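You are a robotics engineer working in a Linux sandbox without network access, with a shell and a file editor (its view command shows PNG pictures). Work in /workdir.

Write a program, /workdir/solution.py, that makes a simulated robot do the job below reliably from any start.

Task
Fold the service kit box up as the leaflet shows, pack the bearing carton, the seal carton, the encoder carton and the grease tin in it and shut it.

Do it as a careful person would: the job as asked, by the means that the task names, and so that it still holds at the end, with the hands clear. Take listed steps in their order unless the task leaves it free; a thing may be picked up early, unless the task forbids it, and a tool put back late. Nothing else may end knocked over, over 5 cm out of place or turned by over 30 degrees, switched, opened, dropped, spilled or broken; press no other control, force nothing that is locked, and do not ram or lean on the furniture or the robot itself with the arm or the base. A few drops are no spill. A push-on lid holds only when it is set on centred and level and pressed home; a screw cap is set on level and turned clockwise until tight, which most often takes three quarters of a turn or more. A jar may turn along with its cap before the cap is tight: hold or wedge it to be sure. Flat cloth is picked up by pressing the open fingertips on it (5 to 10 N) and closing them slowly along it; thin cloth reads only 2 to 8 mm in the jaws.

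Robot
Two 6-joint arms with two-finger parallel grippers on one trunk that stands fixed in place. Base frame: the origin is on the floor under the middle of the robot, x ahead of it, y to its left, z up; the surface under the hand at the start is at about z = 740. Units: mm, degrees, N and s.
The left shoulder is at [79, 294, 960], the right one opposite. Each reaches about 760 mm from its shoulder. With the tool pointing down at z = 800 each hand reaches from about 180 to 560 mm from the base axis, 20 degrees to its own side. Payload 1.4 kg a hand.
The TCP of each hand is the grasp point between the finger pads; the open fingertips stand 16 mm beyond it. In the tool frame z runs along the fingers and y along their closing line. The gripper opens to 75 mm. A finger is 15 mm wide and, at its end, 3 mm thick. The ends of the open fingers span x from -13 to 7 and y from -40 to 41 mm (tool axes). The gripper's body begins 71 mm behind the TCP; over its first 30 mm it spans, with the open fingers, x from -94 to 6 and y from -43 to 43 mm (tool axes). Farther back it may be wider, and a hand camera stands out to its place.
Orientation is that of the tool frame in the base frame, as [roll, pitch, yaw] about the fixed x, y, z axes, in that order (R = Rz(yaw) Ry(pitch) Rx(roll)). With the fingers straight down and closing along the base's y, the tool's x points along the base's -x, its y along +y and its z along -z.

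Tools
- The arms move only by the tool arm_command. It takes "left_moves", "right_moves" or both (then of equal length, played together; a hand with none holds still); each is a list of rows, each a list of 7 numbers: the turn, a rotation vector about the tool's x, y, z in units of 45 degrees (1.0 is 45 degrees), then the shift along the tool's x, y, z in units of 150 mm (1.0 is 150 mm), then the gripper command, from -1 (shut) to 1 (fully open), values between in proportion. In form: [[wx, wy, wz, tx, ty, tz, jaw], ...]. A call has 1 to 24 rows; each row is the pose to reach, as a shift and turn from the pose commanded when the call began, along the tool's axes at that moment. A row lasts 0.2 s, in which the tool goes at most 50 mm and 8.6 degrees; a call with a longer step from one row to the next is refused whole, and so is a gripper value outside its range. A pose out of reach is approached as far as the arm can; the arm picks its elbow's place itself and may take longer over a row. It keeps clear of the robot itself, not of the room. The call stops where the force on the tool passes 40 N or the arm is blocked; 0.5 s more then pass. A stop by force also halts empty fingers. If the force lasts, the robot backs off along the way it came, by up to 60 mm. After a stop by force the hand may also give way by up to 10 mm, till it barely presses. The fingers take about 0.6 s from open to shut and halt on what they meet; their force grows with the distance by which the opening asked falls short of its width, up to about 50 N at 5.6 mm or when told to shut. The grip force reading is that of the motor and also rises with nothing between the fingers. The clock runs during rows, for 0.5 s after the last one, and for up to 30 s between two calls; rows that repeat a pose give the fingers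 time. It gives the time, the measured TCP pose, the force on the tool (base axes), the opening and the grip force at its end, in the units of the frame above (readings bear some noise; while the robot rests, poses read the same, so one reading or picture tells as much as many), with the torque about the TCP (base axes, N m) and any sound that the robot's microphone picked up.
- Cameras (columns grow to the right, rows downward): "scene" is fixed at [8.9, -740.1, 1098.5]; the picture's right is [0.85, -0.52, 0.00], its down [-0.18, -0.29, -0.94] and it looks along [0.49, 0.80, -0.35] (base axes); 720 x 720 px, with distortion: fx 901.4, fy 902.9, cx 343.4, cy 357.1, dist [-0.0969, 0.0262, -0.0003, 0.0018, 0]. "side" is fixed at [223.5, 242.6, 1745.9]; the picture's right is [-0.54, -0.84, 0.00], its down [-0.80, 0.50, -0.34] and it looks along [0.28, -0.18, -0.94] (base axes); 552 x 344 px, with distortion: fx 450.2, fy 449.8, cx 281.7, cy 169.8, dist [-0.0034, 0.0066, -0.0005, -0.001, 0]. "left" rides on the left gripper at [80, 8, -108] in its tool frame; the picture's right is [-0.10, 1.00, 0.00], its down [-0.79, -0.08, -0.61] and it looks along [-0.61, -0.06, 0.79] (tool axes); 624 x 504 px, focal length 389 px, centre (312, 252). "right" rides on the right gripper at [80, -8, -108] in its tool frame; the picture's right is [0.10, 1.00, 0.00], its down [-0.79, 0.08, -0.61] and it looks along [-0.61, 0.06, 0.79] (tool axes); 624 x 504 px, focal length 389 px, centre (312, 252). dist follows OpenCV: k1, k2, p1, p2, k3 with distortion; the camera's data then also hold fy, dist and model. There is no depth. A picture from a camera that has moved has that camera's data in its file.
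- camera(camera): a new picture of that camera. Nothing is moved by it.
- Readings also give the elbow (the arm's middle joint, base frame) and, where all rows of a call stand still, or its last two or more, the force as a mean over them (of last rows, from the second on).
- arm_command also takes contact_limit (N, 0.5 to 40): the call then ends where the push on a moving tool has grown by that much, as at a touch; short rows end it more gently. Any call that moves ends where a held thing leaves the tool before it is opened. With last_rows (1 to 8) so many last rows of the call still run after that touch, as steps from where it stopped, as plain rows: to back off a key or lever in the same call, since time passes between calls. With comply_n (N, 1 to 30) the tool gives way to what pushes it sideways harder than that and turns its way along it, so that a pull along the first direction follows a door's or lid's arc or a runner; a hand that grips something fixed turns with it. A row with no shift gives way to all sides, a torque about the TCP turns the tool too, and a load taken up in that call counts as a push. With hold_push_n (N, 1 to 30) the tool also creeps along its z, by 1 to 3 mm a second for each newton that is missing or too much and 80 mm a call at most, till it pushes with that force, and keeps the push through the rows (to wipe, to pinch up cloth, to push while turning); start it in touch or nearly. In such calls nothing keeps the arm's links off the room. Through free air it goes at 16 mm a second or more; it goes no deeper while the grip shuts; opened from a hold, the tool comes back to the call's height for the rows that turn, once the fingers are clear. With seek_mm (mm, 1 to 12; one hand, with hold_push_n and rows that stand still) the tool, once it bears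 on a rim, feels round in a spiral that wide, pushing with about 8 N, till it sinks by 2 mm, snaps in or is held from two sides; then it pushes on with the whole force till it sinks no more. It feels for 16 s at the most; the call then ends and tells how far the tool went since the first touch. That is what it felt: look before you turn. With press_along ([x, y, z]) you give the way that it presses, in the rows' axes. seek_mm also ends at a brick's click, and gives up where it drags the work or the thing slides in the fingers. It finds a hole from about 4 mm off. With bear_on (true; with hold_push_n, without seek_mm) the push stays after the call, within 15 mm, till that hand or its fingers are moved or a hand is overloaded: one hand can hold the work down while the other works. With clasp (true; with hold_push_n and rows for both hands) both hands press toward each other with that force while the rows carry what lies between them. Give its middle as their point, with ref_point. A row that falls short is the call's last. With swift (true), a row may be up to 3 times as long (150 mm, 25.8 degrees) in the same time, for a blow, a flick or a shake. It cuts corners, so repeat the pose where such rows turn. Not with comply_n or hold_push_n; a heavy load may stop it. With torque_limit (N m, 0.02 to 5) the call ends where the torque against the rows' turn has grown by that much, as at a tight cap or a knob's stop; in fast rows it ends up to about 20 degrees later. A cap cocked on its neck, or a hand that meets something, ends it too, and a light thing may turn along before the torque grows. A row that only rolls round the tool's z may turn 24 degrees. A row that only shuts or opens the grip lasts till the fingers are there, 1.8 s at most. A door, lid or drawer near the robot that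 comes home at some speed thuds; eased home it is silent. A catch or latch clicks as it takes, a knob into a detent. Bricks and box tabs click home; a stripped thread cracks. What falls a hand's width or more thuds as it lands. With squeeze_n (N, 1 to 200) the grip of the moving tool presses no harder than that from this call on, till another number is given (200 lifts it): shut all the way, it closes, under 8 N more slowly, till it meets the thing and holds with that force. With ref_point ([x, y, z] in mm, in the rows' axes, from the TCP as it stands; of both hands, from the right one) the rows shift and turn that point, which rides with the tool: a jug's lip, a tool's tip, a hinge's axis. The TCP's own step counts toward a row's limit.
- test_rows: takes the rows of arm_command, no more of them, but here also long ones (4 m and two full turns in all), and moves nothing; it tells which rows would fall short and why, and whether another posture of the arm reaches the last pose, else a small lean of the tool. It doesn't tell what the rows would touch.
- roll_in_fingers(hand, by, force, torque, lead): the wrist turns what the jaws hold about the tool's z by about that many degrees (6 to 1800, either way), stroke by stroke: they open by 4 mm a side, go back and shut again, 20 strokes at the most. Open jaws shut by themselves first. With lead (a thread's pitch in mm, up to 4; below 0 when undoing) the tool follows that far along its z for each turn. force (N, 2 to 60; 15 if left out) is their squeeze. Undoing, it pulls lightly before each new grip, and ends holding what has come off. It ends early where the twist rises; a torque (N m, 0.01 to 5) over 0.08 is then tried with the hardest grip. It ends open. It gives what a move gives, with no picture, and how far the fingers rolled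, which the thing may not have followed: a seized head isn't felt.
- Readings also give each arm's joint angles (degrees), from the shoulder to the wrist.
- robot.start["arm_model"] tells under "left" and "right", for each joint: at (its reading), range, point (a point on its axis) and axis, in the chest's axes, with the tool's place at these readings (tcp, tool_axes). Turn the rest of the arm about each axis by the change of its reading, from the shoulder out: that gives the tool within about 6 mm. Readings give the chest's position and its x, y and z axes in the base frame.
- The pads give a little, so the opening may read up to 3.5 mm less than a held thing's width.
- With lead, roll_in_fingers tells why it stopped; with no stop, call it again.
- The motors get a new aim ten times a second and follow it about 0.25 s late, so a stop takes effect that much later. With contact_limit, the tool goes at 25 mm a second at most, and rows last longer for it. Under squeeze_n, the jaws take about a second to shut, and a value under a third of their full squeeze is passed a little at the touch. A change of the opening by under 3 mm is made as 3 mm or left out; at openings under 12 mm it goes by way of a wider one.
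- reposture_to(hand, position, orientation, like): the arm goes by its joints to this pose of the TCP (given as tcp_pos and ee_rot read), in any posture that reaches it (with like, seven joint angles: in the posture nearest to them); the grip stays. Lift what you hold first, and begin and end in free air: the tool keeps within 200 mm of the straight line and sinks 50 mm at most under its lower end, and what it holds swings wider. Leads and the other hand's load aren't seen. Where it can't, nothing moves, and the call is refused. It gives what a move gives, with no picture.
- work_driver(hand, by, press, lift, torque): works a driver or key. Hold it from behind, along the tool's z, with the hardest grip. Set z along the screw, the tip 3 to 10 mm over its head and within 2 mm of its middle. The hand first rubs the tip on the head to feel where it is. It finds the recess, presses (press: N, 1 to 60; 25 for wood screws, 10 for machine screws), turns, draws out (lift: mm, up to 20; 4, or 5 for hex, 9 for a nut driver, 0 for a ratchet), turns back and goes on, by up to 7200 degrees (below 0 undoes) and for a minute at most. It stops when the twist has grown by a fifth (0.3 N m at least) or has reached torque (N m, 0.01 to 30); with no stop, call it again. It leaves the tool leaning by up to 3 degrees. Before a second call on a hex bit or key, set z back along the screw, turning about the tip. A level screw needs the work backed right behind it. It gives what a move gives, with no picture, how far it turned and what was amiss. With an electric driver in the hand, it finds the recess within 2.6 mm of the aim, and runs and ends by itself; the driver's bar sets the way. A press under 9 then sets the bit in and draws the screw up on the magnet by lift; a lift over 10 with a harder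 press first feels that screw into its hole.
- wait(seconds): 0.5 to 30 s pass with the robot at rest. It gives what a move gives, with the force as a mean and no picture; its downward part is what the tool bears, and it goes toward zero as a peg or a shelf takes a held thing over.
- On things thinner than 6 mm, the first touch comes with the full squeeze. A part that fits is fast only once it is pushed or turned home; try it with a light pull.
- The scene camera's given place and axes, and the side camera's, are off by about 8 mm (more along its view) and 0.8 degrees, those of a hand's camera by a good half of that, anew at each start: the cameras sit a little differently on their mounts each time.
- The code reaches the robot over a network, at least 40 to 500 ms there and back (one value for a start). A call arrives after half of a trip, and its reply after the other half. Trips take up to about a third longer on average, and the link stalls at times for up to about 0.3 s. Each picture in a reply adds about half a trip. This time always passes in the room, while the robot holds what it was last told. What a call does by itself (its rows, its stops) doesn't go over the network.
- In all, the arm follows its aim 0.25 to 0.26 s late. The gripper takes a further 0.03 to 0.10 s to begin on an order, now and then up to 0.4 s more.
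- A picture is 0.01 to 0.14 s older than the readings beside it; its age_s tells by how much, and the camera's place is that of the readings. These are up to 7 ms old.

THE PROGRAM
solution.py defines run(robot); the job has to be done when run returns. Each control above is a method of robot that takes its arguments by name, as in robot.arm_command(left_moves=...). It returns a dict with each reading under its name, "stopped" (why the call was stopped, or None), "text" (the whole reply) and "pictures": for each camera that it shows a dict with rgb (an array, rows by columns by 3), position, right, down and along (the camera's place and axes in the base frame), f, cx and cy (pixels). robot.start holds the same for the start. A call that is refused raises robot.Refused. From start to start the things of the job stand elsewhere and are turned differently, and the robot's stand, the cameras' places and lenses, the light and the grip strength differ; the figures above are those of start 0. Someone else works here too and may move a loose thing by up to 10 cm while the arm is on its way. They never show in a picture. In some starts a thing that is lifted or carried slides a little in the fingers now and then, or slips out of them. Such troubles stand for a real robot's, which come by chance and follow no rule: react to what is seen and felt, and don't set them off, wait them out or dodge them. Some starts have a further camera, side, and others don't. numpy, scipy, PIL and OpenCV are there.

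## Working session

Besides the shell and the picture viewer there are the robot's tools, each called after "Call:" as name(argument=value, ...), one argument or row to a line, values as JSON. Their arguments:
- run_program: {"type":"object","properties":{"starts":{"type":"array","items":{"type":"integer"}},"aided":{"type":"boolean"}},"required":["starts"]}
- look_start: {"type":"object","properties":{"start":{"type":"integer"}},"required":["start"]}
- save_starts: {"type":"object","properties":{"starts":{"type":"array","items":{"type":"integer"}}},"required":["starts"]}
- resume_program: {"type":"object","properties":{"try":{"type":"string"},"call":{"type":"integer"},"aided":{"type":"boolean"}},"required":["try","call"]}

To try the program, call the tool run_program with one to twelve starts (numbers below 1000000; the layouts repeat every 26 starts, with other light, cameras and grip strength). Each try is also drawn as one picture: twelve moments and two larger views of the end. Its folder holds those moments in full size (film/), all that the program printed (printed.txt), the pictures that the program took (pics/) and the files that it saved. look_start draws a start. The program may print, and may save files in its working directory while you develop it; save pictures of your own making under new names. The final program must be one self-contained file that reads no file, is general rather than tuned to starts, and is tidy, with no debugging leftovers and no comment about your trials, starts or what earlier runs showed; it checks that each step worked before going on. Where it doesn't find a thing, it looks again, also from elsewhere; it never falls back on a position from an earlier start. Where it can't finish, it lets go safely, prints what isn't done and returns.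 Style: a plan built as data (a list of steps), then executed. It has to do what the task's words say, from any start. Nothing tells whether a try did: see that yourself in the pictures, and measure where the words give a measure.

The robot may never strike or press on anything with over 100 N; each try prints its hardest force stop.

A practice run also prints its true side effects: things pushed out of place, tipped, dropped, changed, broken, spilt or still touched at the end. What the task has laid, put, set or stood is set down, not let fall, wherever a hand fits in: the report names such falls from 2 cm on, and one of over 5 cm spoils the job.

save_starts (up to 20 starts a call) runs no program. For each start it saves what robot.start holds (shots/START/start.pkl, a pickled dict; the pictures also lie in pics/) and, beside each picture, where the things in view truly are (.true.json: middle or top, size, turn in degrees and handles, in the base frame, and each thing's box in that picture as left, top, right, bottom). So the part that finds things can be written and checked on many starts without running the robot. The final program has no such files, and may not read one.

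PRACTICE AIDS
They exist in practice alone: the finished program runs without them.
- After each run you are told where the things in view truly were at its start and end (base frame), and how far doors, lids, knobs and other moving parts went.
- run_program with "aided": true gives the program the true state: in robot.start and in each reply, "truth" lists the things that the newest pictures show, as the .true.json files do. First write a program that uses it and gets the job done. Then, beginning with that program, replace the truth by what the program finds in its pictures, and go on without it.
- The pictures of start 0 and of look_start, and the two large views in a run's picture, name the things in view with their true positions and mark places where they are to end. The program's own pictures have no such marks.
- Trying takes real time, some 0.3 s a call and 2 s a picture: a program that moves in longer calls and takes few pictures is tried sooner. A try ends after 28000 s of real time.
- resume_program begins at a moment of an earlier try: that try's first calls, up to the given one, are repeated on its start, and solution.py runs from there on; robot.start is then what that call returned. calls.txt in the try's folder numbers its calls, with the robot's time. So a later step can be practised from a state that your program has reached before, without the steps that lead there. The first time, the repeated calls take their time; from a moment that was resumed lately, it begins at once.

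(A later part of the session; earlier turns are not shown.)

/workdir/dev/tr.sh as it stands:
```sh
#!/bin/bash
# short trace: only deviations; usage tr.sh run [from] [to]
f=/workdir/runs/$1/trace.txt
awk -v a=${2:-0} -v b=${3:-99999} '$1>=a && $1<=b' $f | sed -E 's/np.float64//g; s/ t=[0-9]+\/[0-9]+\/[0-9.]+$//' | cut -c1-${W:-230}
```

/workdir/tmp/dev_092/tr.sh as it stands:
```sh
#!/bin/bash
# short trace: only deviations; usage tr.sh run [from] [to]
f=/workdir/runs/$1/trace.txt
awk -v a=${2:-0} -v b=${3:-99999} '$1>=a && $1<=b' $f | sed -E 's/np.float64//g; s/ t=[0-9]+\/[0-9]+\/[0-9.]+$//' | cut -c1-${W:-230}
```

```bash
cd /workdir; W=200 bash dev/tr.sh 093_start6 571 660 | sed -E 's/lbe=[0-9]+ //; s/rbe=[0-9]+ //' | grep -v HELPED
```

```text
571 CHECKPOINT 571
571 == roll inner [('left', (40, -1, -20), 3.4), ('right', '(15, 45)', 1.8)]
573 look r  [[0, -1, 0]] [(144, 0)] box 352,-38,179 d(-10,-3,0.5) s-=79 s+=77 fe-=89 fe+=89(+4) be-=89(-3) be+=95(+3) fr=25 to=45(+4) in=4(-4) 
576 look l  [[1, 0, -1]] [(163, 2)] box 352,-38,179 d(-10,-3,0.0) s-=79 s+=77 fe-=89 fe+=89(+4) be-=89 be+=95(+4) fr=25 to=45(+4) in=4(-4) 
580     out (41,17) in (7,84) ph-63 w75 S0 [2, 1, -1] 2mm 0° | [0, 0, 23] iw=4 wt=50 fw=25 rfe=89 lfe=89 rs=77 ls=79 @362,-35,179
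581     out (35,26) in (3,94) ph-65 w75 S0 [6, 2, -5] 10mm 2° | [-1, -3, 23] iw=4 wt=45 fw=37 rfe=89 lfe=89 rs=77 ls=79 @362,-35,179
582     out (27,35) in (-4,103) ph-66 w75 S0 [-4, 1, 0] 16mm 3° | [0, -4, 23] iw=4 wt=45 fw=53 rfe=89 lfe=89 rs=77 ls=79 @362,-35,179
583     out (19,41) in (-10,110) ph-67 w75 S1 [-6, 2, 0] 21mm 4° | [-1, -5, 21] iw=4 wt=45 fw=66 rfe=89 lfe=89 rs=77 ls=79 @362,-35,179
584     out (6,49) in (-20,119) ph-70 w75 S0 [0, 3, -1] 18mm 4° | [2, -4, 21] iw=4 wt=45 fw=84 rfe=89 lfe=89 rs=77 ls=79 @362,-35,179
585     out (-0,56) in (-24,127) ph-72 w75 S0 [-5, 3, 2] 8mm 2° | [-2, -7, 22] iw=4 wt=42 fw=89 rfe=96 lfe=94 rs=77 ls=79 @362,-35,179
586     out (-4,54) in (-25,126) ph-74 w75 S0 [2, 3, 4] 8mm 1° | [1, -4, 21] iw=4 wt=41 fw=93 rfe=102 lfe=104 rs=77 ls=79 @362,-35,179
586 CHECKPOINT 586
587    w66 out (-4,53) in (-24,116) ph-74 w66 S0 [0, 4, 6] 19mm 3° | [2, -4, 20] iw=4 wt=41 fw=94 rfe=106 lfe=110 rs=77 ls=79 @362,-35,179
588    w66 out (-5,52) in (-25,114) ph-73 w65 S0 [5, 6, 6] 27mm 6° | [1, -5, 20] iw=4 wt=41 fw=94 rfe=111 lfe=116 rs=77 ls=78 @362,-35,179
589    w66 out (-5,52) in (-28,112) ph-71 w65 S0 [2, 5, 8] 29mm 8° | [1, -5, 20] iw=4 wt=41 fw=95 rfe=115 lfe=119 rs=76 ls=78 @362,-35,179
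590    w61 out (2,25) in (-36,72) ph-52 w61 S2 [-3, 1, 4] 19mm 4° | [-1, -6, 20] iw=7 wt=60 fw=87 rfe=102 lfe=101 rs=77 ls=78 @362,-35,179
591    w57 out (4,22) in (-40,60) ph-42 w58 S2 [-7, 1, 8] 27mm 6° | [1, -2, 20] iw=10 wt=66 fw=93 rfe=114 lfe=113 rs=82 ls=82 @362,-35,179
592    w51 out (3,31) in (-41,56) ph-30 w51 S2 [-5, 4, 12] 44mm 9° | [0, -3, 21] iw=14 wt=68 fw=92 rfe=115 lfe=114 rs=83 ls=84 @362,-35,179
593    w45 out (1,40) in (-41,53) ph-18 w44 S0 [0, 4, 15] 57mm 10° | [-1, -3, 22] iw=17 wt=70 fw=92 rfe=116 lfe=115 rs=85 ls=85 @362,-35,179
594    w45 out (1,39) in (-41,51) ph-17 w44 S0 [-3, 7, 20] 63mm 10° | [-1, -3, 21] iw=18 wt=70 fw=92 rfe=116 lfe=115 rs=86 ls=86 @362,-35,179
595    w45 out (2,39) in (-41,51) ph-17 w44 S1 [-5, 5, 19] 64mm 11° | [0, -2, 21] iw=19 wt=71 fw=92 rfe=116 lfe=115 rs=86 ls=86 @362,-35,179
596    w37 out (-0,44) in (-39,47) ph-7 w39 S13 [-2, 4, 17] 67mm 10° | [-5, -5, 22] iw=27 wt=70 fw=91 rfe=116 lfe=115 rs=89 ls=89 @362,-35,179
597    w37 out (-0,44) in (-39,47) ph-6 w39 S13 [-5, 6, 18] 68mm 11° | [-2, -4, 22] iw=27 wt=70 fw=91 rfe=116 lfe=115 rs=89 ls=89 @362,-35,179
598    w37 out (0,44) in (-39,47) ph-5 w39 S12 [-2, 2, 18] 70mm 11° | [-1, -3, 22] iw=28 wt=70 fw=91 rfe=116 lfe=115 rs=90 ls=89 @362,-35,179
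599    w28 out (-0,46) in (-33,46) ph-1 w32 S23 [-6, 6, 20] 74mm 11° | [-1, -5, 22] iw=46 wt=58 fw=91 rfe=115 lfe=113 rs=90 ls=90 @362,-35,179
600    w28 out (-0,46) in (-32,46) ph-1 w32 S20 [2, -2, 18] 74mm 11° | [-1, -5, 22] iw=47 wt=58 fw=91 rfe=114 lfe=113 rs=90 ls=90 @362,-35,179
601    w28 out (0,46) in (-31,46) ph-1 w31 S16 [2, 0, 19] 74mm 11° | [-2, -6, 23] iw=47 wt=59 fw=91 rfe=114 lfe=113 rs=91 ls=90 @362,-35,179
602    w18 out (1,46) in (-25,46) ph-2 w26 S26 [2, -1, 19] 76mm 11° | [-2, -5, 21] iw=54 wt=56 fw=91 rfe=113 lfe=112 rs=92 ls=91 @362,-35,179
603    w18 out (4,26) in (-13,26) ph1 w17 S11 [-4, 1, 16] 58mm 10° | [1, -4, 22] iw=85 wt=82 fw=89 rfe=90 lfe=90 rs=89 ls=89 @362,-35,179
604    w18 out (5,23) in (-13,22) ph1 w18 S0 [-2, -1, 13] 53mm 8° | [0, -4, 21] iw=86 wt=81 fw=89 rfe=90 lfe=90 rs=89 ls=89 @362,-35,179
605    w5 out (3,23) in (-8,23) ph-2 w11 S27 [4, -4, 14] 54mm 8° | [-1, -4, 22] iw=103 wt=71 fw=90 rfe=90 lfe=90 rs=88 ls=88 @362,-35,179
606    w5 out (2,22) in (-8,23) ph-1 w10 S28 [2, -1, 14] 54mm 8° | [-1, -4, 22] iw=106 wt=70 fw=90 rfe=90 lfe=90 rs=88 ls=88 @362,-35,179
607    w5 out (3,22) in (-8,22) ph-1 w10 S27 [-6, 2, 15] 54mm 8° | [0, -6, 21] iw=106 wt=70 fw=90 rfe=90 lfe=90 rs=88 ls=88 @362,-35,179
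607 CHECKPOINT 607
608    leant out (9,27) in (-5,27) ph-3 w14 S2 [-14, -1, 12] 48mm 5° | [-2, -2, 24] iw=106 wt=70 fw=90 rfe=90 lfe=90 rs=88 ls=88 @363,-34,179
610    p10 out (6,27) in (-5,28) ph-4 w11 S6 [-3, -6, 13] 49mm 6° | [-1, -1, 23] iw=106 wt=70 fw=90 rfe=90 lfe=90 rs=88 ls=88 @363,-34,179
611    p20 out (6,25) in (-4,26) ph-4 w11 S6 [-2, -8, 21] 68mm 8° | [-2, -2, 22] iw=106 wt=70 fw=90 rfe=90 lfe=90 rs=88 ls=88 @363,-34,179
612    p26 out (7,23) in (-4,24) ph-4 w11 S6 [-2, -6, 25] 81mm 9° | [-2, -1, 22] iw=106 wt=70 fw=90 rfe=90 lfe=90 rs=88 ls=88 @363,-34,179
613    p30 out (7,21) in (-4,22) ph-4 w11 S6 [-2, -7, 29] 89mm 11° | [-1, -1, 21] iw=106 wt=70 fw=90 rfe=90 lfe=90 rs=88 ls=88 @363,-34,179
614    p34 out (8,19) in (-3,20) ph-4 w11 S6 [-6, -4, 29] 96mm 12° | [-2, -1, 21] iw=106 wt=70 fw=90 rfe=90 lfe=90 rs=88 ls=88 @363,-34,179
618 look ls  [[-2, 0, 0]] [(36, 66), (386, 13)] box 351,-38,179 d(-12,-4,0.5) s-=79 s+=77(+3) fe-=88 fe+=88 be-=89 be+=95(+4) fr=52(+28) to=45(+33) in=62(+38) 
618 == roll inner [('left', (40, -1, -20), 3.3), ('right', '(15, 45)', 1.9)]
621 look r  [[0, 2, 0]] [(112, 8)] box 351,-36,179 d(-12,-2,0.2) s-=79 s+=77 fe-=88(+3) fe+=88(+3) be-=89 be+=95(+4) fr=52 to=45 in=62 
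624 look l  [[2, 0, -1]] [(147, 0)] box 351,-36,179 d(-12,-2,-0.4) s-=79 s+=77 fe-=88 fe+=88(+3) be-=89 be+=95(+4) fr=52 to=45 in=62 
628     out (21,45) in (-7,115) ph-69 w75 S0 [-2, 3, 1] 8mm 1° | [0, -2, 22] iw=59 wt=42 fw=66 rfe=91 lfe=88 rs=77 ls=79 @363,-34,179
629     out (20,45) in (-7,115) ph-69 w75 S0 [1, 2, 1] 7mm 2° | [0, -3, 22] iw=58 wt=42 fw=68 rfe=92 lfe=88 rs=77 ls=79 @363,-34,179
630     out (17,46) in (-9,116) ph-70 w75 S0 [0, 2, 0] 7mm 2° | [1, -3, 22] iw=58 wt=41 fw=71 rfe=94 lfe=89 rs=77 ls=79 @363,-34,179
631     out (13,46) in (-12,117) ph-71 w75 S0 [3, 4, -3] 6mm 2° | [2, -4, 20] iw=57 wt=40 fw=75 rfe=96 lfe=90 rs=77 ls=79 @363,-34,179
632     out (9,45) in (-15,116) ph-71 w75 S0 [2, 3, 0] 7mm 2° | [2, -5, 23] iw=56 wt=38 fw=80 rfe=100 lfe=93 rs=77 ls=79 @363,-34,179
633     out (5,44) in (-19,115) ph-71 w75 S0 [0, 3, 0] 8mm 3° | [0, -5, 20] iw=55 wt=36 fw=84 rfe=105 lfe=97 rs=77 ls=79 @363,-34,179
634     out (3,35) in (-20,106) ph-72 w75 S0 [-5, 0, 3] 9mm 2° | [-2, -6, 22] iw=54 wt=36 fw=86 rfe=106 lfe=99 rs=78 ls=79 @363,-34,179
634 CHECKPOINT 634
635    w66 out (1,33) in (-22,94) ph-70 w65 S0 [0, 2, 0] 9mm 2° | [0, -6, 20] iw=54 wt=35 fw=88 rfe=109 lfe=102 rs=78 ls=79 @363,-34,179
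636    w61 out (5,20) in (-32,71) ph-54 w63 S0 [0, 3, 0] 9mm 2° | [0, -5, 22] iw=54 wt=35 fw=76 rfe=90 lfe=89 rs=77 ls=79 @363,-34,179
637    w57 out (4,24) in (-38,63) ph-43 w57 S0 [-1, 2, 2] 7mm 2° | [0, -4, 22] iw=55 wt=36 fw=84 rfe=100 lfe=95 rs=78 ls=79 @363,-34,179
638    w51 out (2,30) in (-41,54) ph-30 w50 S1 [-5, 2, 5] 21mm 4° | [0, -2, 22] iw=64 wt=29 fw=91 rfe=110 lfe=104 rs=81 ls=80 @363,-34,179
639    w45 out (-1,39) in (-44,52) ph-18 w46 S0 [-4, 4, 10] 33mm 5° | [0, -2, 22] iw=65 wt=30 fw=93 rfe=112 lfe=106 rs=82 ls=81 @363,-34,179
640    w45 out (-0,38) in (-44,51) ph-17 w46 S0 [-4, 4, 11] 38mm 6° | [0, -2, 21] iw=65 wt=30 fw=92 rfe=112 lfe=106 rs=82 ls=82 @363,-33,179
641    w45 out (0,37) in (-43,50) ph-17 w46 S1 [-4, 3, 15] 43mm 6° | [0, -2, 21] iw=65 wt=31 fw=92 rfe=112 lfe=106 rs=83 ls=82 @363,-33,179
642    w37 out (-2,45) in (-42,49) ph-7 w40 S14 [-2, 7, 16] 53mm 7° | [0, -3, 22] iw=77 wt=22 fw=92 rfe=110 lfe=105 rs=83 ls=82 @363,-33,179
643    w37 out (-2,44) in (-42,48) ph-7 w40 S12 [-1, 6, 19] 61mm 8° | [0, -3, 21] iw=78 wt=22 fw=92 rfe=110 lfe=105 rs=83 ls=82 @363,-33,179
644    w37 out (-2,44) in (-41,47) ph-6 w40 S11 [0, 4, 18] 65mm 9° | [0, -4, 22] iw=79 wt=22 fw=92 rfe=110 lfe=104 rs=84 ls=83 @363,-33,179
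645    w28 out (-2,44) in (-38,46) ph-3 w36 S28 [-1, 6, 19] 69mm 10° | [-1, -5, 22] iw=95 wt=10 fw=92 rfe=107 lfe=101 rs=85 ls=83 @363,-33,179
646    w28 out (-1,46) in (-32,46) ph-1 w31 S14 [-1, 3, 19] 71mm 10° | [-1, -5, 21] iw=93 wt=15 fw=91 rfe=106 lfe=101 rs=86 ls=84 @363,-33,179
647    w28 out (-1,45) in (-31,45) ph-1 w31 S13 [-1, 2, 19] 72mm 10° | [0, -4, 21] iw=93 wt=16 fw=91 rfe=106 lfe=100 rs=86 ls=84 @363,-33,179
648    ! stopped in row 1 (left hand): the held thing left the tool; the commanded pose is now the measured one
649    w18 out (4,17) in (-13,16) ph3 w17 S3 [-11, 3, 14] 45mm 6° | [0, -2, 18] iw=95 wt=75 fw=89 rfe=90 lfe=90 rs=88 ls=88 @364,-34,179
650    w5 out (2,17) in (-7,17) ph0 w9 S32 [-4, -1, 15] 44mm 5° | [2, -2, 19] iw=109 wt=71 fw=90 rfe=90 lfe=90 rs=88 ls=88 @364,-34,179
650 CHECKPOINT 650
651    ! heard: click, click
651    leant out (8,21) in (-6,22) ph-3 w14 S2 [-11, -1, 12] 39mm 4° | [1, 2, 18] iw=98 wt=81 fw=90 rfe=90 lfe=90 rs=89 ls=89 @364,-33,179
656 look ls  [[1, 0, 0]] [(118, 1), (432, 0)] box 353,-35,179 d(-11,-1,-0.3) s-=89 s+=89 fe-=90 fe+=90 be-=89 be+=95(+4) fr=90 to=82(-3) in=97(+3) 
656 CHECKPOINT 656
656 LEFT []
```

```bash
cd /workdir; sed -n 1,75p dev/p3_box.py; grep -l "click" runs/*/trace.txt | tail -20
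```

```text
# ---------------------------------------------------------- the box's shape
# Box frame: origin in the middle of the floor, u across, v toward the lid.

TABLE, CARD = 740.0, 3.0
HALF_U, HALF_V, WALL = 91.5, 81.6, 53.0
EAR_V, ROLL_V, LID_V, FLAP_V, WING_U = 78.2, 141.5, 134.6, 287.4, 87.0


@dataclass
class Panel:
    parent: str
    pivot: np.ndarray
    axis: np.ndarray
    outline: np.ndarray


def make_panels():
    def panel(parent, pivot, axis, outline):
        points = np.array([(*p, 0) for p in outline], float)
        if np.cross(points, np.roll(points, -1, 0))[:, 2].sum() < 0:
            points = points[::-1]
        return Panel(parent, vec(*pivot, 0), np.asarray(axis, float), points)

    def both_halves(half):
        return half + [(-u, v) for u, v in reversed(half)]

    panels = {
        "floor": panel("", (0, 0), EX, both_halves([(HALF_U, -HALF_V), (HALF_U, HALF_V)])),
        "front": panel("floor", (0, -HALF_V), -EX, both_halves([(HALF_U, -HALF_V), (HALF_U, -LID_V)])),
        "top": panel("front", (0, -LID_V), -EX, both_halves([(89, -LID_V), (89, -ROLL_V)])),
        "inner": panel("top", (0, -ROLL_V), -EX, both_halves(
            [(89, -ROLL_V), (86.5, -192.2), (68, -192.2), (66, -195), (36, -195), (34, -192.2)])),
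        "back": panel("floor", (0, HALF_V), EX, both_halves([(HALF_U, HALF_V), (HALF_U, LID_V)])),
        "lid": panel("back", (0, LID_V), EX, both_halves([(WING_U, LID_V), (WING_U, FLAP_V)])),
        "flap": panel("lid", (0, FLAP_V), EX, both_halves([(82, FLAP_V), (70, 331.8)])),
    }
    ear = [(94, EAR_V), (142.6, EAR_V), (142.6, 118.7), (132.6, 139), (94, 139)]
    wing = [(WING_U, 140.5), (102.5, 148), (119, 167.2), (130.8, 192), (130.8, 264.5), (WING_U, 282)]
    for s, mark in ((1, "+"), (-1, "-")):
        side = [(HALF_U, -EAR_V), (HALF_U + WALL, -EAR_V), (HALF_U + WALL, EAR_V), (HALF_U, EAR_V)]
        panels["side" + mark] = panel("floor", (s * HALF_U, 0), -s * EY, [(s * u, v) for u, v in side])
        panels["wing" + mark] = panel("lid", (s * WING_U, 0), -s * EY, [(s * u, v) for u, v in wing])
        for t, end in ((-1, "front"), (1, "back")):
            panels[f"{end} ear{mark}"] = panel("side" + mark, (0, t * EAR_V), t * EX, [(s * u, t * v) for u, v in ear])
    return panels


PANELS = make_panels()


def edge_samples(spacing=5.0):
    """Points along the panels' edges: panel index, place, direction."""
    rows = []
    for k, p in enumerate(PANELS.values()):
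        for a, b in zip(p.outline, np.roll(p.outline, -1, 0)):
            count = int(np.linalg.norm(b - a) / spacing)
            rows += [(k, a + (b - a) * (i + 0.5) / count, unit(b - a)) for i in range(count)]
    return [np.array(column) for column in zip(*rows)]


def blank_map():
    """The panel that each cell of the flat blank belongs to, four cells to the millimetre."""
    cells = np.full((2800, 2800), 255, np.uint8)
    for k, p in enumerate(PANELS.values()):
        cv2.fillPoly(cells, [(4 * p.outline[:, 1::-1] + 1400).round().astype(np.int32)], k)
    return cells


EDGE_PANEL, EDGE_PLACE, EDGE_ALONG = edge_samples()
BLANK_MAP = blank_map()


@dataclass
runs/083_start17/trace.txt
runs/092_start16/trace.txt
runs/093_start16/trace.txt
runs/093_start6/trace.txt
```

```bash
cd /workdir; for f in $(grep -l "click" runs/*/trace.txt | tail -14); do echo $f; grep -B3 -A1 "click" $f | sed -E 's/[lr][bf]e=[0-9]+ //g; s/ @.*//; s/\| \[[^]]*\]//' | cut -c1-150; done
```

```text
runs/083_start17/trace.txt
328 CHECKPOINT 328
329    leant out (8,33) in (-5,32) ph1 w14 S0 [-5, -2, 2] 4mm 2°  ls=88 fw=90 wt=70 iw=109 rs=88 [388.0, -13.0, 741.0] -10.0
331    p10 out (4,29) in (-5,29) ph-1 w9 S13 [8, 2, 15] 39mm 4°  ls=89 fw=90 wt=76 iw=104 rs=89 [388.0, -13.0, 741.0] -10.0
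332    ! heard: click, click
332    p20 out (5,21) in (-4,21) ph-1 w10 S9 [5, 1, 20] 54mm 6°  ls=89 fw=90 wt=81 iw=99 rs=89 [388.0, -13.0, 741.0] -10.0
runs/092_start16/trace.txt
449    p20 out (5,25) in (-4,25) ph-0 w9 S10 [4, 4, 19] 50mm 5°  ls=88 fw=90 wt=74 iw=106 llw=85 rs=88
450    p26 out (6,23) in (-4,23) ph-0 w9 S10 [5, 4, 23] 61mm 7°  ls=89 fw=90 wt=75 iw=106 llw=85 rs=89
451    p30 out (6,22) in (-4,22) ph-0 w9 S10 [2, 4, 27] 70mm 8°  ls=89 fw=90 wt=78 iw=102 llw=85 rs=89
452    ! heard: click, click
452    p34 out (6,18) in (-4,18) ph-0 w9 S10 [6, 6, 28] 76mm 9°  ls=89 fw=90 wt=81 iw=100 llw=85 rs=89
runs/093_start16/trace.txt
563    leant out (8,20) in (-6,20) ph-3 w14 S1 [-8, 2, 1] 17mm 3°  ls=88 fw=90 wt=73 iw=106 rs=88
565    p10 out (5,17) in (-5,18) ph-3 w10 S12 [-5, 3, 11] 35mm 5°  ls=88 fw=90 wt=74 iw=106 rs=88
566    p20 out (6,15) in (-4,16) ph-3 w10 S12 [2, 5, 17] 57mm 8°  ls=89 fw=90 wt=78 iw=102 rs=89
567    ! heard: click, click
567    p26 out (6,13) in (-4,14) ph-3 w10 S13 [-4, 3, 24] 69mm 10°  ls=89 fw=90 wt=81 iw=99 rs=89
runs/093_start6/trace.txt
649    w18 out (4,17) in (-13,16) ph3 w17 S3 [-11, 3, 14] 45mm 6°  iw=95 wt=75 fw=89 rs=88 ls=88
650    w5 out (2,17) in (-7,17) ph0 w9 S32 [-4, -1, 15] 44mm 5°  iw=109 wt=71 fw=90 rs=88 ls=88
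650 CHECKPOINT 650
651    ! heard: click, click
651    leant out (8,21) in (-6,22) ph-3 w14 S2 [-11, -1, 12] 39mm 4°  iw=98 wt=81 fw=90 rs=89 ls=89
```

```bash
cd /workdir; W=200 bash dev/tr.sh 093_start1 484 531 | sed -E 's/[lr]be=[0-9]+ //g; s/\| \[[^]]*\]//; s/ @.*//' | grep -v HELPED; W=200 bash dev/tr.sh 093_start16 467 571 | sed -E 's/[lr]be=[0-9]+ //g; s/\| \[[^]]*\]//; s/ @.*//' | grep -v HELPED
```

```text
484 look rs  [[-1, 0, 0]] [(22, 72), (269, 10), (315, 71)] box 373,-2,-13 d(-3,-3,0.4) s-=78 s+=77(+7) fe-=87(+3) fe+=87(+3) be-=95 be+=94(-4) fr=52(+37) to=38(+42) in=61(+39) 
484 == roll inner [('right', (-40, 1, -20), 3.4), ('left', '(-15, 20)', 2.3)]
487 look l  [[0, 1, 0]] [(82, 0)] box 373,-3,-12 d(-3,-4,0.8) s-=78 s+=77 fe-=87(+3) fe+=87(+4) be-=95 be+=94(-4) fr=52 to=38 in=61 
490 look r  [[2, -3, -1]] [(84, 4)] box 371,-0,-12 d(-5,-1,-0.0) s-=78 s+=77 fe-=87(+3) fe+=87(+4) be-=95 be+=94(-4) fr=52 to=38 in=61 
494     out (22,49) in (-6,118) ph-68 w75 S0 [0, -2, -1] 9mm 1°  lfe=87 ls=78 fw=66 wt=38 iw=61 rfe=87 rs=77
495     out (20,48) in (-6,118) ph-69 w75 S0 [0, -2, 3] 6mm 1°  lfe=87 ls=78 fw=69 wt=37 iw=60 rfe=87 rs=77
496     out (18,44) in (-7,115) ph-70 w75 S0 [-1, 0, 0] 8mm 1°  lfe=87 ls=78 fw=70 wt=37 iw=60 rfe=87 rs=77
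497     out (15,43) in (-10,114) ph-70 w75 S0 [-4, -2, 3] 10mm 2°  lfe=87 ls=78 fw=74 wt=36 iw=59 rfe=89 rs=77
498     out (11,43) in (-14,114) ph-70 w75 S0 [1, -2, -1] 11mm 2°  lfe=89 ls=78 fw=78 wt=34 iw=57 rfe=91 rs=77
499     out (7,42) in (-17,113) ph-70 w75 S0 [0, -2, -1] 13mm 2°  lfe=92 ls=78 fw=82 wt=33 iw=56 rfe=95 rs=77
500     out (3,36) in (-22,106) ph-70 w75 S0 [-1, -4, 2] 11mm 2°  lfe=99 ls=78 fw=88 wt=32 iw=54 rfe=101 rs=77
500 CHECKPOINT 500
501    w66 out (1,35) in (-22,97) ph-69 w66 S0 [-1, -3, 2] 11mm 1°  lfe=101 ls=78 fw=90 wt=31 iw=54 rfe=104 rs=78
502    w61 out (5,21) in (-31,70) ph-53 w60 S1 [-3, -1, 0] 14mm 2°  lfe=89 ls=78 fw=80 wt=32 iw=54 rfe=89 rs=77
503    w57 out (2,24) in (-39,62) ph-43 w57 S0 [-1, -2, 1] 5mm 1°  lfe=99 ls=78 fw=89 wt=31 iw=55 rfe=101 rs=78
504    w51 out (1,31) in (-41,56) ph-30 w49 S1 [-6, -3, 7] 14mm 4°  lfe=102 ls=79 fw=92 wt=24 iw=66 rfe=104 rs=79
505    w45 out (1,42) in (-42,54) ph-17 w45 S0 [-2, -5, 11] 28mm 5°  lfe=103 ls=80 fw=92 wt=25 iw=67 rfe=105 rs=80
506    w45 out (1,40) in (-42,53) ph-17 w45 S0 [-3, -5, 14] 34mm 6°  lfe=103 ls=80 fw=92 wt=26 iw=67 rfe=105 rs=80
507    w45 out (1,39) in (-42,52) ph-17 w45 S0 [-3, -6, 16] 39mm 6°  lfe=103 ls=81 fw=92 wt=26 iw=68 rfe=105 rs=81
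508    w37 out (-1,45) in (-40,49) ph-6 w39 S12 [-4, -10, 19] 48mm 7°  lfe=101 ls=81 fw=92 wt=16 iw=83 rfe=102 rs=81
509    w37 out (-1,45) in (-40,48) ph-6 w39 S11 [-2, -7, 21] 57mm 8°  lfe=100 ls=81 fw=92 wt=16 iw=84 rfe=102 rs=82
510    w37 out (-1,44) in (-39,47) ph-5 w39 S9 [-1, -6, 22] 62mm 8°  lfe=100 ls=82 fw=92 wt=16 iw=85 rfe=102 rs=82
511    w28 out (-1,45) in (-35,45) ph-2 w34 S27 [4, -4, 23] 66mm 9°  lfe=96 ls=82 fw=91 wt=5 iw=103 rfe=98 rs=83
512    w28 out (0,44) in (-32,44) ph-1 w32 S18 [0, -6, 21] 66mm 10°  lfe=95 ls=82 fw=91 wt=6 iw=105 rfe=97 rs=84
513    w28 out (0,43) in (-30,43) ph-0 w31 S13 [2, -2, 20] 66mm 10°  lfe=94 ls=83 fw=91 wt=10 iw=105 rfe=96 rs=84
514    w18 out (1,35) in (-20,35) ph-0 w21 S31 [-5, -5, 21] 61mm 9°  lfe=91 ls=85 fw=90 wt=29 iw=112 rfe=91 rs=85
515    w18 out (2,35) in (-18,35) ph-0 w20 S21 [1, -1, 18] 61mm 10°  lfe=91 ls=85 fw=90 wt=33 iw=112 rfe=91 rs=85
516    w18 out (2,34) in (-16,33) ph-0 w18 S7 [-2, -3, 18] 61mm 10°  lfe=91 ls=86 fw=90 wt=40 iw=111 rfe=91 rs=86
517    w5 out (3,31) in (-8,31) ph-1 w11 S28 [-4, -3, 19] 61mm 10°  lfe=90 ls=87 fw=90 wt=50 iw=121 rfe=90 rs=87
518    w5 out (2,31) in (-7,31) ph-1 w9 S32 [-2, -2, 15] 62mm 10°  lfe=90 ls=87 fw=90 wt=55 iw=122 rfe=90 rs=87
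519    w5 out (2,31) in (-6,31) ph-1 w9 S31 [-3, -2, 17] 62mm 10°  lfe=90 ls=88 fw=90 wt=56 iw=122 rfe=90 rs=88
519 CHECKPOINT 519
520    leant out (5,29) in (-9,30) ph-1 w14 S1 [-12, 3, 15] 48mm 5°  lfe=90 ls=88 fw=90 wt=58 iw=109 rfe=90 rs=88
522    p10 out (5,30) in (-7,30) ph-2 w12 S8 [-2, 8, 13] 44mm 5°  lfe=90 ls=88 fw=90 wt=59 iw=112 rfe=90 rs=88
523    p20 out (5,28) in (-7,29) ph-2 w12 S8 [-4, 8, 21] 62mm 7°  lfe=90 ls=88 fw=90 wt=59 iw=112 rfe=90 rs=88
524    p26 out (6,27) in (-6,27) ph-2 w12 S7 [-6, 5, 27] 74mm 8°  lfe=90 ls=88 fw=90 wt=61 iw=110 rfe=90 rs=88
525    p30 out (8,24) in (-5,24) ph-2 w12 S7 [-2, 7, 28] 79mm 9°  lfe=90 ls=88 fw=90 wt=63 iw=108 rfe=90 rs=88
526    p34 out (8,22) in (-4,23) ph-2 w12 S9 [-4, 6, 32] 87mm 10°  lfe=90 ls=88 fw=89 wt=65 iw=106 rfe=90 rs=88
531 look rs  [[0, 0, 0]] [(18, 74), (278, 9), (312, 71)] box 370,-1,-12 d(-4,-3,-0.2) s-=78 s+=77(+7) fe-=88 fe+=87(+3) be-=95 be+=94(-3) fr=53(+36) to=32(+48) in=69(+31) 
531 == roll inner [('right', (-40, 1, -20), 3.4), ('left', '(-15, 20)', 2.3)]
467 CHECKPOINT 467
467 == roll inner [('right', (-40, 1, -8), 3.3), ('left', '(-15, 20)', 3.3)]
469 look l  [[1, 1, 0]] [(67, 5)] box 428,-72,0 d(-10,0,0.4) s-=77 s+=75 fe-=89(+4) fe+=89(+3) be-=96 be+=95 fr=21 to=43 in=5(-4) 
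472 look r  [[-1, -2, -2]] [(193, 17)] box 429,-70,0 d(-9,2,0.3) s-=77 s+=75 fe-=89(+3) fe+=89(+3) be-=96 be+=95 fr=21 to=42 in=4(-4) 
476     out (45,16) in (13,84) ph-65 w75 S0 [-5, 3, 2] 14mm 3°  ls=77 lfe=89 fw=22 wt=42 iw=4 rs=75 rfe=89
477     out (37,26) in (7,95) ph-67 w75 S0 [-4, 0, -3] 21mm 3°  ls=77 lfe=89 fw=36 wt=42 iw=4 rs=75 rfe=89
478     out (29,35) in (0,105) ph-68 w75 S0 [-4, 0, -1] 26mm 3°  ls=77 lfe=89 fw=51 wt=42 iw=4 rs=75 rfe=89
479     out (18,42) in (-8,112) ph-70 w75 S0 [3, -6, -4] 29mm 3°  ls=77 lfe=89 fw=67 wt=42 iw=4 rs=75 rfe=89
480     out (4,53) in (-19,125) ph-73 w75 S0 [-3, -2, 0] 22mm 2°  ls=77 lfe=92 fw=87 wt=40 iw=4 rs=75 rfe=94
481     out (0,54) in (-21,125) ph-74 w75 S0 [2, -2, 0] 16mm 2°  ls=77 lfe=98 fw=91 wt=40 iw=4 rs=75 rfe=100
482     out (-2,51) in (-22,123) ph-75 w75 S0 [1, -3, 4] 6mm 2°  ls=77 lfe=109 fw=94 wt=39 iw=4 rs=75 rfe=105
482 CHECKPOINT 482
483    w66 out (-3,44) in (-21,107) ph-74 w66 S0 [4, -6, 4] 5mm 4°  ls=74 lfe=121 fw=96 wt=39 iw=4 rs=74 rfe=120
484    w66 out (-0,26) in (-25,87) ph-69 w66 S1 [2, -5, -2] 14mm 3°  ls=74 lfe=104 fw=93 wt=39 iw=4 rs=74 rfe=104
485    w61 out (0,21) in (-35,70) ph-55 w60 S0 [2, -3, 0] 9mm 4°  ls=77 lfe=112 fw=94 wt=54 iw=7 rs=77 rfe=112
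486    w57 out (5,26) in (-37,65) ph-44 w57 S0 [2, -3, 4] 9mm 6°  ls=78 lfe=115 fw=94 wt=58 iw=9 rs=78 rfe=115
487    w51 out (6,35) in (-38,60) ph-30 w52 S0 [0, -4, 12] 24mm 8°  ls=80 lfe=117 fw=94 wt=60 iw=13 rs=80 rfe=117
488    w51 out (6,34) in (-38,59) ph-30 w52 S0 [-5, -6, 12] 26mm 8°  ls=80 lfe=117 fw=94 wt=61 iw=13 rs=80 rfe=118
489    w45 out (4,44) in (-39,57) ph-16 w45 S0 [-2, -8, 18] 41mm 7°  ls=81 lfe=118 fw=94 wt=61 iw=15 rs=80 rfe=118
490    w45 out (4,43) in (-40,55) ph-16 w45 S0 [-1, -8, 21] 48mm 7°  ls=81 lfe=119 fw=94 wt=62 iw=16 rs=81 rfe=119
491    w45 out (4,42) in (-40,54) ph-16 w45 S0 [-3, -8, 26] 54mm 8°  ls=82 lfe=119 fw=94 wt=62 iw=17 rs=82 rfe=120
492    w37 out (-4,49) in (-40,52) ph-6 w37 S0 [1, -8, 27] 67mm 7°  ls=82 lfe=120 fw=94 wt=63 iw=19 rs=82 rfe=120
493    w37 out (-3,48) in (-40,51) ph-6 w37 S0 [0, -8, 28] 68mm 8°  ls=83 lfe=120 fw=93 wt=63 iw=20 rs=83 rfe=120
494    w37 out (-3,48) in (-40,51) ph-5 w37 S0 [4, -6, 28] 68mm 8°  ls=83 lfe=120 fw=93 wt=64 iw=21 rs=83 rfe=121
495    w28 out (-10,49) in (-38,50) ph-2 w28 S0 [0, -6, 30] 74mm 8°  ls=84 lfe=121 fw=93 wt=67 iw=19 rs=84 rfe=121
496    w28 out (-9,49) in (-37,50) ph-1 w28 S0 [1, -4, 29] 75mm 8°  ls=84 lfe=121 fw=92 wt=67 iw=19 rs=84 rfe=121
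497    w28 out (-9,49) in (-37,49) ph-1 w28 S0 [-1, -3, 30] 76mm 8°  ls=85 lfe=121 fw=92 wt=69 iw=18 rs=85 rfe=121
498    w18 out (-13,48) in (-33,48) ph-1 w20 S9 [1, -2, 30] 78mm 9°  ls=86 lfe=121 fw=92 wt=74 iw=13 rs=86 rfe=122
499    w18 out (-13,48) in (-32,48) ph-1 w19 S9 [-1, -2, 30] 78mm 9°  ls=86 lfe=122 fw=92 wt=75 iw=12 rs=86 rfe=122
500    w18 out (-13,48) in (-32,48) ph-1 w19 S8 [0, -2, 30] 79mm 9°  ls=86 lfe=122 fw=92 wt=76 iw=12 rs=86 rfe=122
501    w5 out (-17,47) in (-23,47) ph-1 w6 S7 [1, 0, 30] 81mm 9°  ls=87 lfe=122 fw=92 wt=78 iw=12 rs=87 rfe=122
502    w5 out (-17,47) in (-24,47) ph-1 w6 S7 [0, -1, 30] 81mm 9°  ls=87 lfe=122 fw=91 wt=78 iw=11 rs=87 rfe=122
503    w5 out (-17,47) in (-24,47) ph-1 w6 S5 [1, -1, 31] 81mm 9°  ls=88 lfe=122 fw=91 wt=79 iw=11 rs=88 rfe=122
503 CHECKPOINT 503
504    ! stopped in row 5 (right hand): the force on the tool passed its limit at 58 N (the readings are from after the stop); the commanded pose is now the me
504 TROUBLE roll inner stopped in row 5 (right hand): the force on the tool passed its limit at 58 N (the readings are from after the stop); the commanded pose is now the measured one
510 == roll inner [('right', (-40, 1, -8), 3.3), ('left', '(-15, 20)', 2.8)]
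514 look l  [[-17, -14, 0]] [(55, 60), (293, 51), (297, 82)] box 446,-54,4 d(-12,10,-0.0) s-=77 s+=76 fe-=89(+3) fe+=90(+3) be-=96 be+=95 fr=53(-27) to=47(-4) in=8(-8) 
514 TROUBLE roll inner the box is not where it was
520 awkward roll inner 20.0 to [405. -80.] 0.0
520 slide right side- (-35, -1, 15) 0.1
522 look r  [[0, 7, -1]] [(133, 0)] box 445,-59,5 d(-13,5,0.6) s-=77 s+=76 fe-=89(+3) fe+=90(+3) be-=96 be+=95 fr=53 to=47(-4) in=8 
533 look rs  [[-1, 3, 0]] [(139, 0), (314, 1)] box 406,-84,-0 d(-12,2,0.7) s-=78 s+=75 fe-=89(+3) fe+=89(+3) be-=96 be+=95 fr=52 to=47(-3) in=8 
533 == roll inner [('right', (-40, 1, -8), 3.1), ('left', '(-15, 20)', 2.8)]
536 look l  [[-1, 1, 0]] [(44, 3)] box 406,-84,-1 d(-12,2,0.5) s-=78 s+=75 fe-=89(+3) fe+=89(+3) be-=96 be+=95 fr=52 to=47 in=8 
539 look r  [[-3, 2, -1]] [(154, 15)] box 410,-87,-1 d(-8,-1,0.3) s-=77 s+=75 fe-=89(+3) fe+=89(+3) be-=96 be+=95 fr=52 to=47 in=8 
542     out (20,44) in (-8,113) ph-68 w75 S0 [-1, -1, 0] 5mm 1°  ls=77 lfe=89 fw=65 wt=47 iw=8 rs=75 rfe=89
543     out (19,44) in (-9,114) ph-68 w75 S0 [0, 1, 0] 4mm 2°  ls=77 lfe=89 fw=66 wt=47 iw=8 rs=75 rfe=89
544     out (17,44) in (-10,114) ph-69 w75 S0 [1, -2, -1] 5mm 2°  ls=77 lfe=89 fw=69 wt=47 iw=8 rs=75 rfe=89
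545     out (13,45) in (-12,116) ph-70 w75 S0 [0, -1, 0] 6mm 2°  ls=77 lfe=89 fw=73 wt=47 iw=8 rs=75 rfe=89
546     out (9,46) in (-16,117) ph-71 w75 S0 [0, -3, 0] 6mm 2°  ls=77 lfe=89 fw=79 wt=47 iw=8 rs=75 rfe=89
547     out (4,44) in (-20,115) ph-71 w75 S0 [2, -3, -1] 7mm 2°  ls=77 lfe=89 fw=84 wt=46 iw=8 rs=75 rfe=91
548     out (3,36) in (-20,107) ph-72 w75 S0 [-2, -3, 0] 8mm 2°  ls=77 lfe=90 fw=85 wt=46 iw=8 rs=75 rfe=92
548 CHECKPOINT 548
549    w66 out (1,31) in (-22,94) ph-70 w66 S1 [4, -6, -4] 9mm 2°  ls=77 lfe=95 fw=88 wt=44 iw=8 rs=75 rfe=96
550    w61 out (1,27) in (-34,77) ph-56 w61 S0 [3, -3, 0] 6mm 1°  ls=78 lfe=99 fw=89 wt=51 iw=8 rs=76 rfe=101
551    w57 out (1,27) in (-40,67) ph-43 w58 S1 [3, -1, 2] 12mm 2°  ls=81 lfe=107 fw=92 wt=58 iw=11 rs=79 rfe=110
552    w51 out (2,32) in (-42,58) ph-31 w51 S1 [-1, -2, 7] 26mm 5°  ls=83 lfe=110 fw=92 wt=62 iw=18 rs=82 rfe=114
553    w45 out (1,39) in (-43,53) ph-17 w45 S1 [-4, -4, 15] 36mm 5°  ls=84 lfe=110 fw=92 wt=62 iw=26 rs=84 rfe=115
554    w45 out (1,38) in (-43,51) ph-17 w45 S0 [-2, -4, 15] 40mm 5°  ls=85 lfe=110 fw=92 wt=64 iw=25 rs=85 rfe=115
555    w45 out (1,37) in (-43,50) ph-17 w45 S0 [-2, -6, 18] 44mm 5°  ls=85 lfe=110 fw=92 wt=65 iw=26 rs=85 rfe=115
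556    w37 out (-2,40) in (-41,44) ph-5 w39 S8 [-3, -7, 21] 50mm 3°  ls=86 lfe=107 fw=91 wt=50 iw=54 rs=88 rfe=112
557    w37 out (-2,40) in (-40,43) ph-5 w39 S8 [-1, -4, 24] 55mm 4°  ls=87 lfe=107 fw=91 wt=51 iw=54 rs=88 rfe=112
558    w37 out (-2,39) in (-40,42) ph-5 w39 S8 [0, -4, 23] 54mm 4°  ls=88 lfe=107 fw=91 wt=52 iw=54 rs=89 rfe=112
559    w28 out (0,1) in (-28,0) ph1 w29 S6 [2, -1, 8] 20mm 2°  ls=90 lfe=90 fw=90 wt=96 iw=63 rs=90 rfe=90
560    ! stopped in row 1 (right hand): the held thing left the tool; the commanded pose is now the measured one
561    w18 out (2,-1) in (-15,-1) ph2 w17 S0 [6, 0, 3] 11mm 2°  ls=88 lfe=90 fw=90 wt=70 iw=109 rs=88 rfe=90
562    w5 out (1,-1) in (-8,-1) ph0 w9 S40 [-1, 0, 1] 7mm 1°  ls=88 lfe=90 fw=90 wt=71 iw=109 rs=88 rfe=90
562 CHECKPOINT 562
563    leant out (8,20) in (-6,20) ph-3 w14 S1 [-8, 2, 1] 17mm 3°  ls=88 lfe=90 fw=90 wt=73 iw=106 rs=88 rfe=90
565    p10 out (5,17) in (-5,18) ph-3 w10 S12 [-5, 3, 11] 35mm 5°  ls=88 lfe=90 fw=90 wt=74 iw=106 rs=88 rfe=90
566    p20 out (6,15) in (-4,16) ph-3 w10 S12 [2, 5, 17] 57mm 8°  ls=89 lfe=90 fw=90 wt=78 iw=102 rs=89 rfe=90
567    ! heard: click, click
567    p26 out (6,13) in (-4,14) ph-3 w10 S13 [-4, 3, 24] 69mm 10°  ls=89 lfe=90 fw=90 wt=81 iw=99 rs=89 rfe=90
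571 look rs  [[0, 1, 1]] [(108, 0), (296, 0)] box 409,-87,0 d(-10,1,1.2) s-=89 s+=89 fe-=90 fe+=90 be-=95 be+=95 fr=90 to=81 in=98 
571 CHECKPOINT 571
571 LEFT []
```

```bash
cd /workdir; W=200 bash dev/tr.sh 093_start17 119 232 | sed -E 's/\| \[[^]]*\]//' | grep -v -E "HELPED|at w"; diff tmp/dev_092/p7b_fold.py dev/p7b_fold.py | grep '^<' | head -70
```

```text
119 look rs  [[-3, -2, 0]] [(138, 0), (327, 0)] box 334,-78,-15 d(-10,5,0.3) s-=76 
119 == pinch side+ [('right', (-55, 1, 0), 0.9)]
121 look r  [[-2, 0, 1]] [(116, 6)] box 336,-79,-15 d(-8,4,0.0) s-=76 
126    touch out (53,-4) in (-14,-1) ph-2 w67 S5 [3, 1, 11] 33mm 4°  ls=76 @344,-83,-15
128    roll 63.2 out (52,-5) in (-14,-2) ph-3 w66 S15 [-1, 0, 22] 58mm 6°  ls=76 @344,-83,-15
129    roll 61.4 out (50,5) in (-12,-2) ph7 w62 S7 [4, 2, 23] 59mm 7°  ls=76 rs=12 @344,-83,-15
130    roll 59.3 out (47,15) in (-12,-3) ph17 w61 S11 [0, -1, 21] 67mm 10°  ls=76 rs=23 @344,-83,-15
131    roll 54.6 out (33,31) in (-10,-4) ph39 w55 S0 [-2, -1, 24] 85mm 15°  ls=75 rs=5 @343,-82,-15
134 look r s+ [[0, 0, 0]] [(120, 0), (224, 0)] box 335,-78,-15 d(-8,4,0.0) s-=75 s+=5 
139    touch out (54,-4) in (-16,-1) ph-3 w70 S4 [2, 1, 10] 33mm 4°  ls=75 rs=5 @344,-83,-15
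141    roll 66.3 out (52,-5) in (-17,-2) ph-3 w68 S10 [1, 0, 21] 58mm 5°  ls=75 rs=5 @344,-83,-15
142    roll 64.3 out (51,5) in (-15,-2) ph6 w66 S6 [3, 2, 21] 57mm 6°  ls=75 rs=17 @343,-82,-15
143    roll 61.8 out (46,14) in (-13,-2) ph15 w62 S3 [2, 1, 21] 65mm 9°  ls=75 rs=25 @342,-82,-15
144    roll 56.2 out (33,29) in (-12,-4) ph36 w55 S0 [-1, 0, 21] 83mm 15°  ls=75 rs=16 @341,-81,-15
147 look r s+ [[3, -1, 0]] [(112, 0), (212, 0)] box 333,-76,-15 d(-8,5,-0.2) s-=75 s+=16 
151    touch out (49,-4) in (-13,-1) ph-3 w63 S6 [0, 1, 10] 33mm 4°  ls=75 rs=16 @341,-81,-15
153    roll 59.0 out (49,-5) in (-11,-2) ph-3 w60 S7 [0, 1, 20] 59mm 5°  ls=75 rs=16 @341,-80,-15
154    roll 56.9 out (47,5) in (-11,-2) ph7 w59 S11 [3, 1, 21] 58mm 6°  ls=75 rs=28 @341,-80,-15
155    roll 54.5 out (42,14) in (-11,-3) ph17 w55 S7 [3, 1, 21] 67mm 10°  ls=75 rs=40 @340,-80,-15
156    roll 51.0 out (34,25) in (-9,-4) ph34 w51 S1 [1, 1, 22] 83mm 14°  ls=75 rs=58 @340,-79,-16
159 look r s+ [[2, 0, 0]] [(67, 0), (161, 1)] box 331,-75,-15 d(-9,4,0.6) s-=75 s+=25 
164    touch out (47,-4) in (-20,-1) ph-3 w67 S3 [2, 0, 12] 31mm 3°  ls=75 rs=25 @341,-80,-15
166    roll 64.8 out (45,-1) in (-19,-2) ph1 w64 S8 [1, 1, 22] 58mm 6°  ls=75 rs=30 @341,-80,-15
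167    roll 61.8 out (43,8) in (-18,-2) ph10 w62 S4 [2, 1, 22] 57mm 7°  ls=75 rs=43 @341,-80,-15
168    roll 58.4 out (38,16) in (-17,-3) ph19 w59 S0 [1, 1, 21] 66mm 9°  ls=75 rs=53 @340,-79,-15
169    roll 51.3 out (25,28) in (-15,-4) ph39 w51 S0 [0, 1, 21] 83mm 15°  ls=75 rs=76 @339,-79,-16
172 look r s+ [[1, -1, 0]] [(61, 0), (163, 0)] box 330,-74,-15 d(-9,5,0.6) s-=75 s+=35 
172 CHECKPOINT 172
172 == fold side+ [('right', (-55, 1, 0), 0.7)]
174 look r  [[1, -2, 0]] [(66, 0)] box 330,-73,-15 d(-9,6,0.8) s-=75 s+=35 
178    stand out (48,-1) in (-27,-1) ph-0 w75 S0 [-2, -2, 8] 20mm 1°  ls=75 rs=35 @339,-79,-16
186 look r s+ [[0, 1, 0]] [(56, 0), (165, 1)] box 330,-73,-15 d(-9,5,0.5) s-=75 s+=65 
189    stand out (30,-1) in (-45,-1) ph-0 w75 S0 [2, 1, 8] 18mm 1°  ls=75 rs=65 @339,-78,-16
197 look r s+ [[0, 0, 0]] [(47, 0), (260, 1)] box 330,-73,-15 d(-8,4,0.5) s-=75 s+=75 
197 CHECKPOINT 197
197 == pinch top [('right', (-14, 1, -10), 1.0)]
199 look r  [[4, 0, 0]] [(96, 0)] box 327,-72,-16 d(-11,5,0.3) s-=75 s+=75 
203    touch out (57,-4) in (-6,-2) ph-2 w64 S6 [2, -1, 9] 13mm 3°  ls=75 rs=75 @337,-78,-16
205    roll 60.3 out (59,-4) in (-4,-2) ph-2 w63 S11 [2, 1, 19] 32mm 7°  ls=75 rs=75 @337,-78,-16
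206    roll 58.6 out (57,7) in (-2,-2) ph9 w60 S9 [0, 0, 20] 29mm 7°  ls=75 wt=6 iw=6 rs=75 @337,-78,-16
207    roll 56.8 out (53,19) in (-2,-1) ph20 w58 S7 [1, 0, 18] 30mm 5°  ls=75 wt=13 iw=12 rs=75 @337,-78,-16
208    roll 54.3 out (42,34) in (0,0) ph39 w53 S8 [1, 0, 17] 50mm 9°  ls=75 wt=28 iw=14 rs=75 @338,-77,-16
211 look r to [[-2, 0, 1]] [(114, 0), (245, 0)] box 329,-73,-15 d(-9,4,0.6) s-=75 s+=75 to=7(-3) 
216    touch out (58,-3) in (-6,-1) ph-2 w64 S5 [0, -2, 10] 14mm 2°  ls=75 wt=8 rs=75 @337,-79,-16
218    roll 60.8 out (60,-3) in (-4,-2) ph-2 w64 S13 [0, 1, 22] 33mm 7°  ls=75 wt=8 rs=75 @337,-79,-16
219    roll 59.0 out (58,7) in (-3,-1) ph8 w61 S8 [0, 0, 20] 29mm 7°  ls=75 wt=15 iw=3 rs=75 @337,-79,-16
220    roll 57.1 out (53,19) in (-1,-0) ph20 w58 S6 [1, 0, 19] 31mm 5°  ls=75 wt=22 iw=9 rs=75 @337,-79,-16
221    ! stopped in row 3 (right hand): the held thing left the tool; the commanded pose is now the measured one
222    roll 54.5 out (45,34) in (4,-0) ph39 w53 S0 [5, 4, 19] 51mm 9°  ls=75 fw=-2 wt=5 rs=75 @337,-78,-16
225 look r to [[0, 1, 0]] [(104, 0), (266, 1)] box 330,-73,-15 d(-7,5,0.5) s-=75 s+=75 to=10(-4) 
230    touch out (59,-4) in (-5,-1) ph-3 w64 S6 [1, -1, 16] 16mm 3°  ls=75 wt=10 rs=75 @336,-81,-16
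232    roll 60.4 out (59,-4) in (-5,-2) ph-2 w64 S15 [0, 0, 26] 33mm 7°  ls=75 wt=10 rs=75 @336,-81,-16
<     return {"side": (WALL, (-55, -28, 0, 28, 55)), "wing": (43.8, (205, 228, 250)), "flap": (44.4, (-30, 0, 30))}[name[:4]]
< class Lift(Step):
<     """One hand holds the blank down, the other takes a panel's edge up."""
< 
<     @staticmethod
<     def path(crease, begin, end):
<         """The outer finger's pad pushes on the edge, and its friction takes the edge along."""
<         length = flap_of(crease.name)[0]
< 
<         def goal(angle, pushing):
<             force = crease_moment(crease.name, angle) / length * crease.ray(angle + 90) * (angle > begin)
<             if begin < 8:
<                 point, roll = crease.point + length * crease.ray(angle) - 1.5 * crease.ray(angle + 90), angle * 0.4 - 6
<                 force = force - 12 * crease.ray(angle) + 2 * crease.up
<             else:
<                 below = min(length * sind(begin) - 3, 14)
<                 point, roll = crease.point + length * crease.ray(angle) - below * crease.up, angle * 0.1 - 5
<                 force = force - (9 * crease.ray(angle) if angle > begin else 4 * crease.out)
<             return Goal(point, crease.axes(roll), OPEN, crease.outer_tip(OPEN), force * pushing)
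< 
<         return [goal(begin, 0).shifted(11 * crease.out)] + [goal(angle, 1) for angle in np.linspace(begin, end, 7)]
< 
<     def workers(self, job, box):
<         ways = []
<         for hand, crease, cost in stances(box, self.name, flap_of(self.name)[1]):
<             path = self.path(crease, 0, 55)
<             ways.append(Way(hand, [path[0].shifted(50 * EZ), *path[:2], path[-1], self.path(crease, 15, 80)[-1]], cost, crease))
<         return ways
< 
<     def helpers(self, job, box):
<         outward = np.sign(PANELS[self.name].pivot[0])
<         spots = [(-outward * u, v, 21) for u in (15, 65) for v in (-55, -20, 20, 55)]
<         return pin_ways(box, spots, -13 * outward * box.axes[:, 0])
< 
<     def mismatch(self, worker, helper):
<         return ((helper.detail[1] - worker.detail.stance[0]) / 45) ** 2
< 
<     def act(self, job, worker, helper):
<         hand, down = worker.hand, pin(job, helper)
<         job.approach(worker)
<         for _ in range(5):
<             if self.done(job):
<                 break
<             begin, crease = job.box.angles[self.name], worker.detail.on(job.box)
<             end, weight = (55, -4 * EZ) if begin < 8 else (80, 0 * EZ)
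<             beside, *path = self.path(crease, begin, end)
<             shift = job.aim(hand, beside.shifted(6 * EZ)) * LEVEL
<             job.move(hand, beside.shifted(shift, force=weight), path[0].shifted(shift, force=weight - 3 * crease.out), step=8)
<             job.note("touch", hand, crease)
<             pressed = replace(path[0], force=path[0].force * LEVEL + weight)
<             for part, angle in (([pressed] + path[:4], (begin + end) / 2), (path[4:], end), (path[-1:], end)):
<                 onward = crease.ray(angle + 90)
<                 shift = shift + 0.8 * onward * np.clip(braced(job, hand, part, shift, down, step=25) @ onward, 0, 15)
<                 job.note("up", hand, crease)
<             away = replace(worker.goals[0], point=beside.point + 45 * EZ + 10 * crease.out)
<             job.follow({hand: [path[-1].slack(), away], helper.hand: [down]}, step=45)
<             job.look(hand, folds={self.name: (begin - 5, 90)})
<         unpin(job, helper.hand, down)
< 
< 
<     """The inner finger stands on the parent panel. The outer one is squeezed to the panel's
<     edge and takes it up as the hand rolls."""
<         length, foot, path = flap_of(crease.name)[0], crease.point - inside * crease.out + CARD / 2 * crease.up, []
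<         below = min(length * sind(begin), 12)
<             if roll < (32 if begin < 8 else 40):
<                 path.append(Goal(foot, crease.axes(roll), 0, crease.inner_tip(width), -weight * crease.up, np.cross(span, lift) / 1000))
<             path = [replace(g, jaw=length + 20) for g in self.path(crease, OPEN - length - 7, 10)]
<             if arm.width > length * cosd(begin) + 10:
<                 job.move(hand, path[0])
<                 job.body.move(hand, *path, turn=8, step=45, squeeze_n=18)
```

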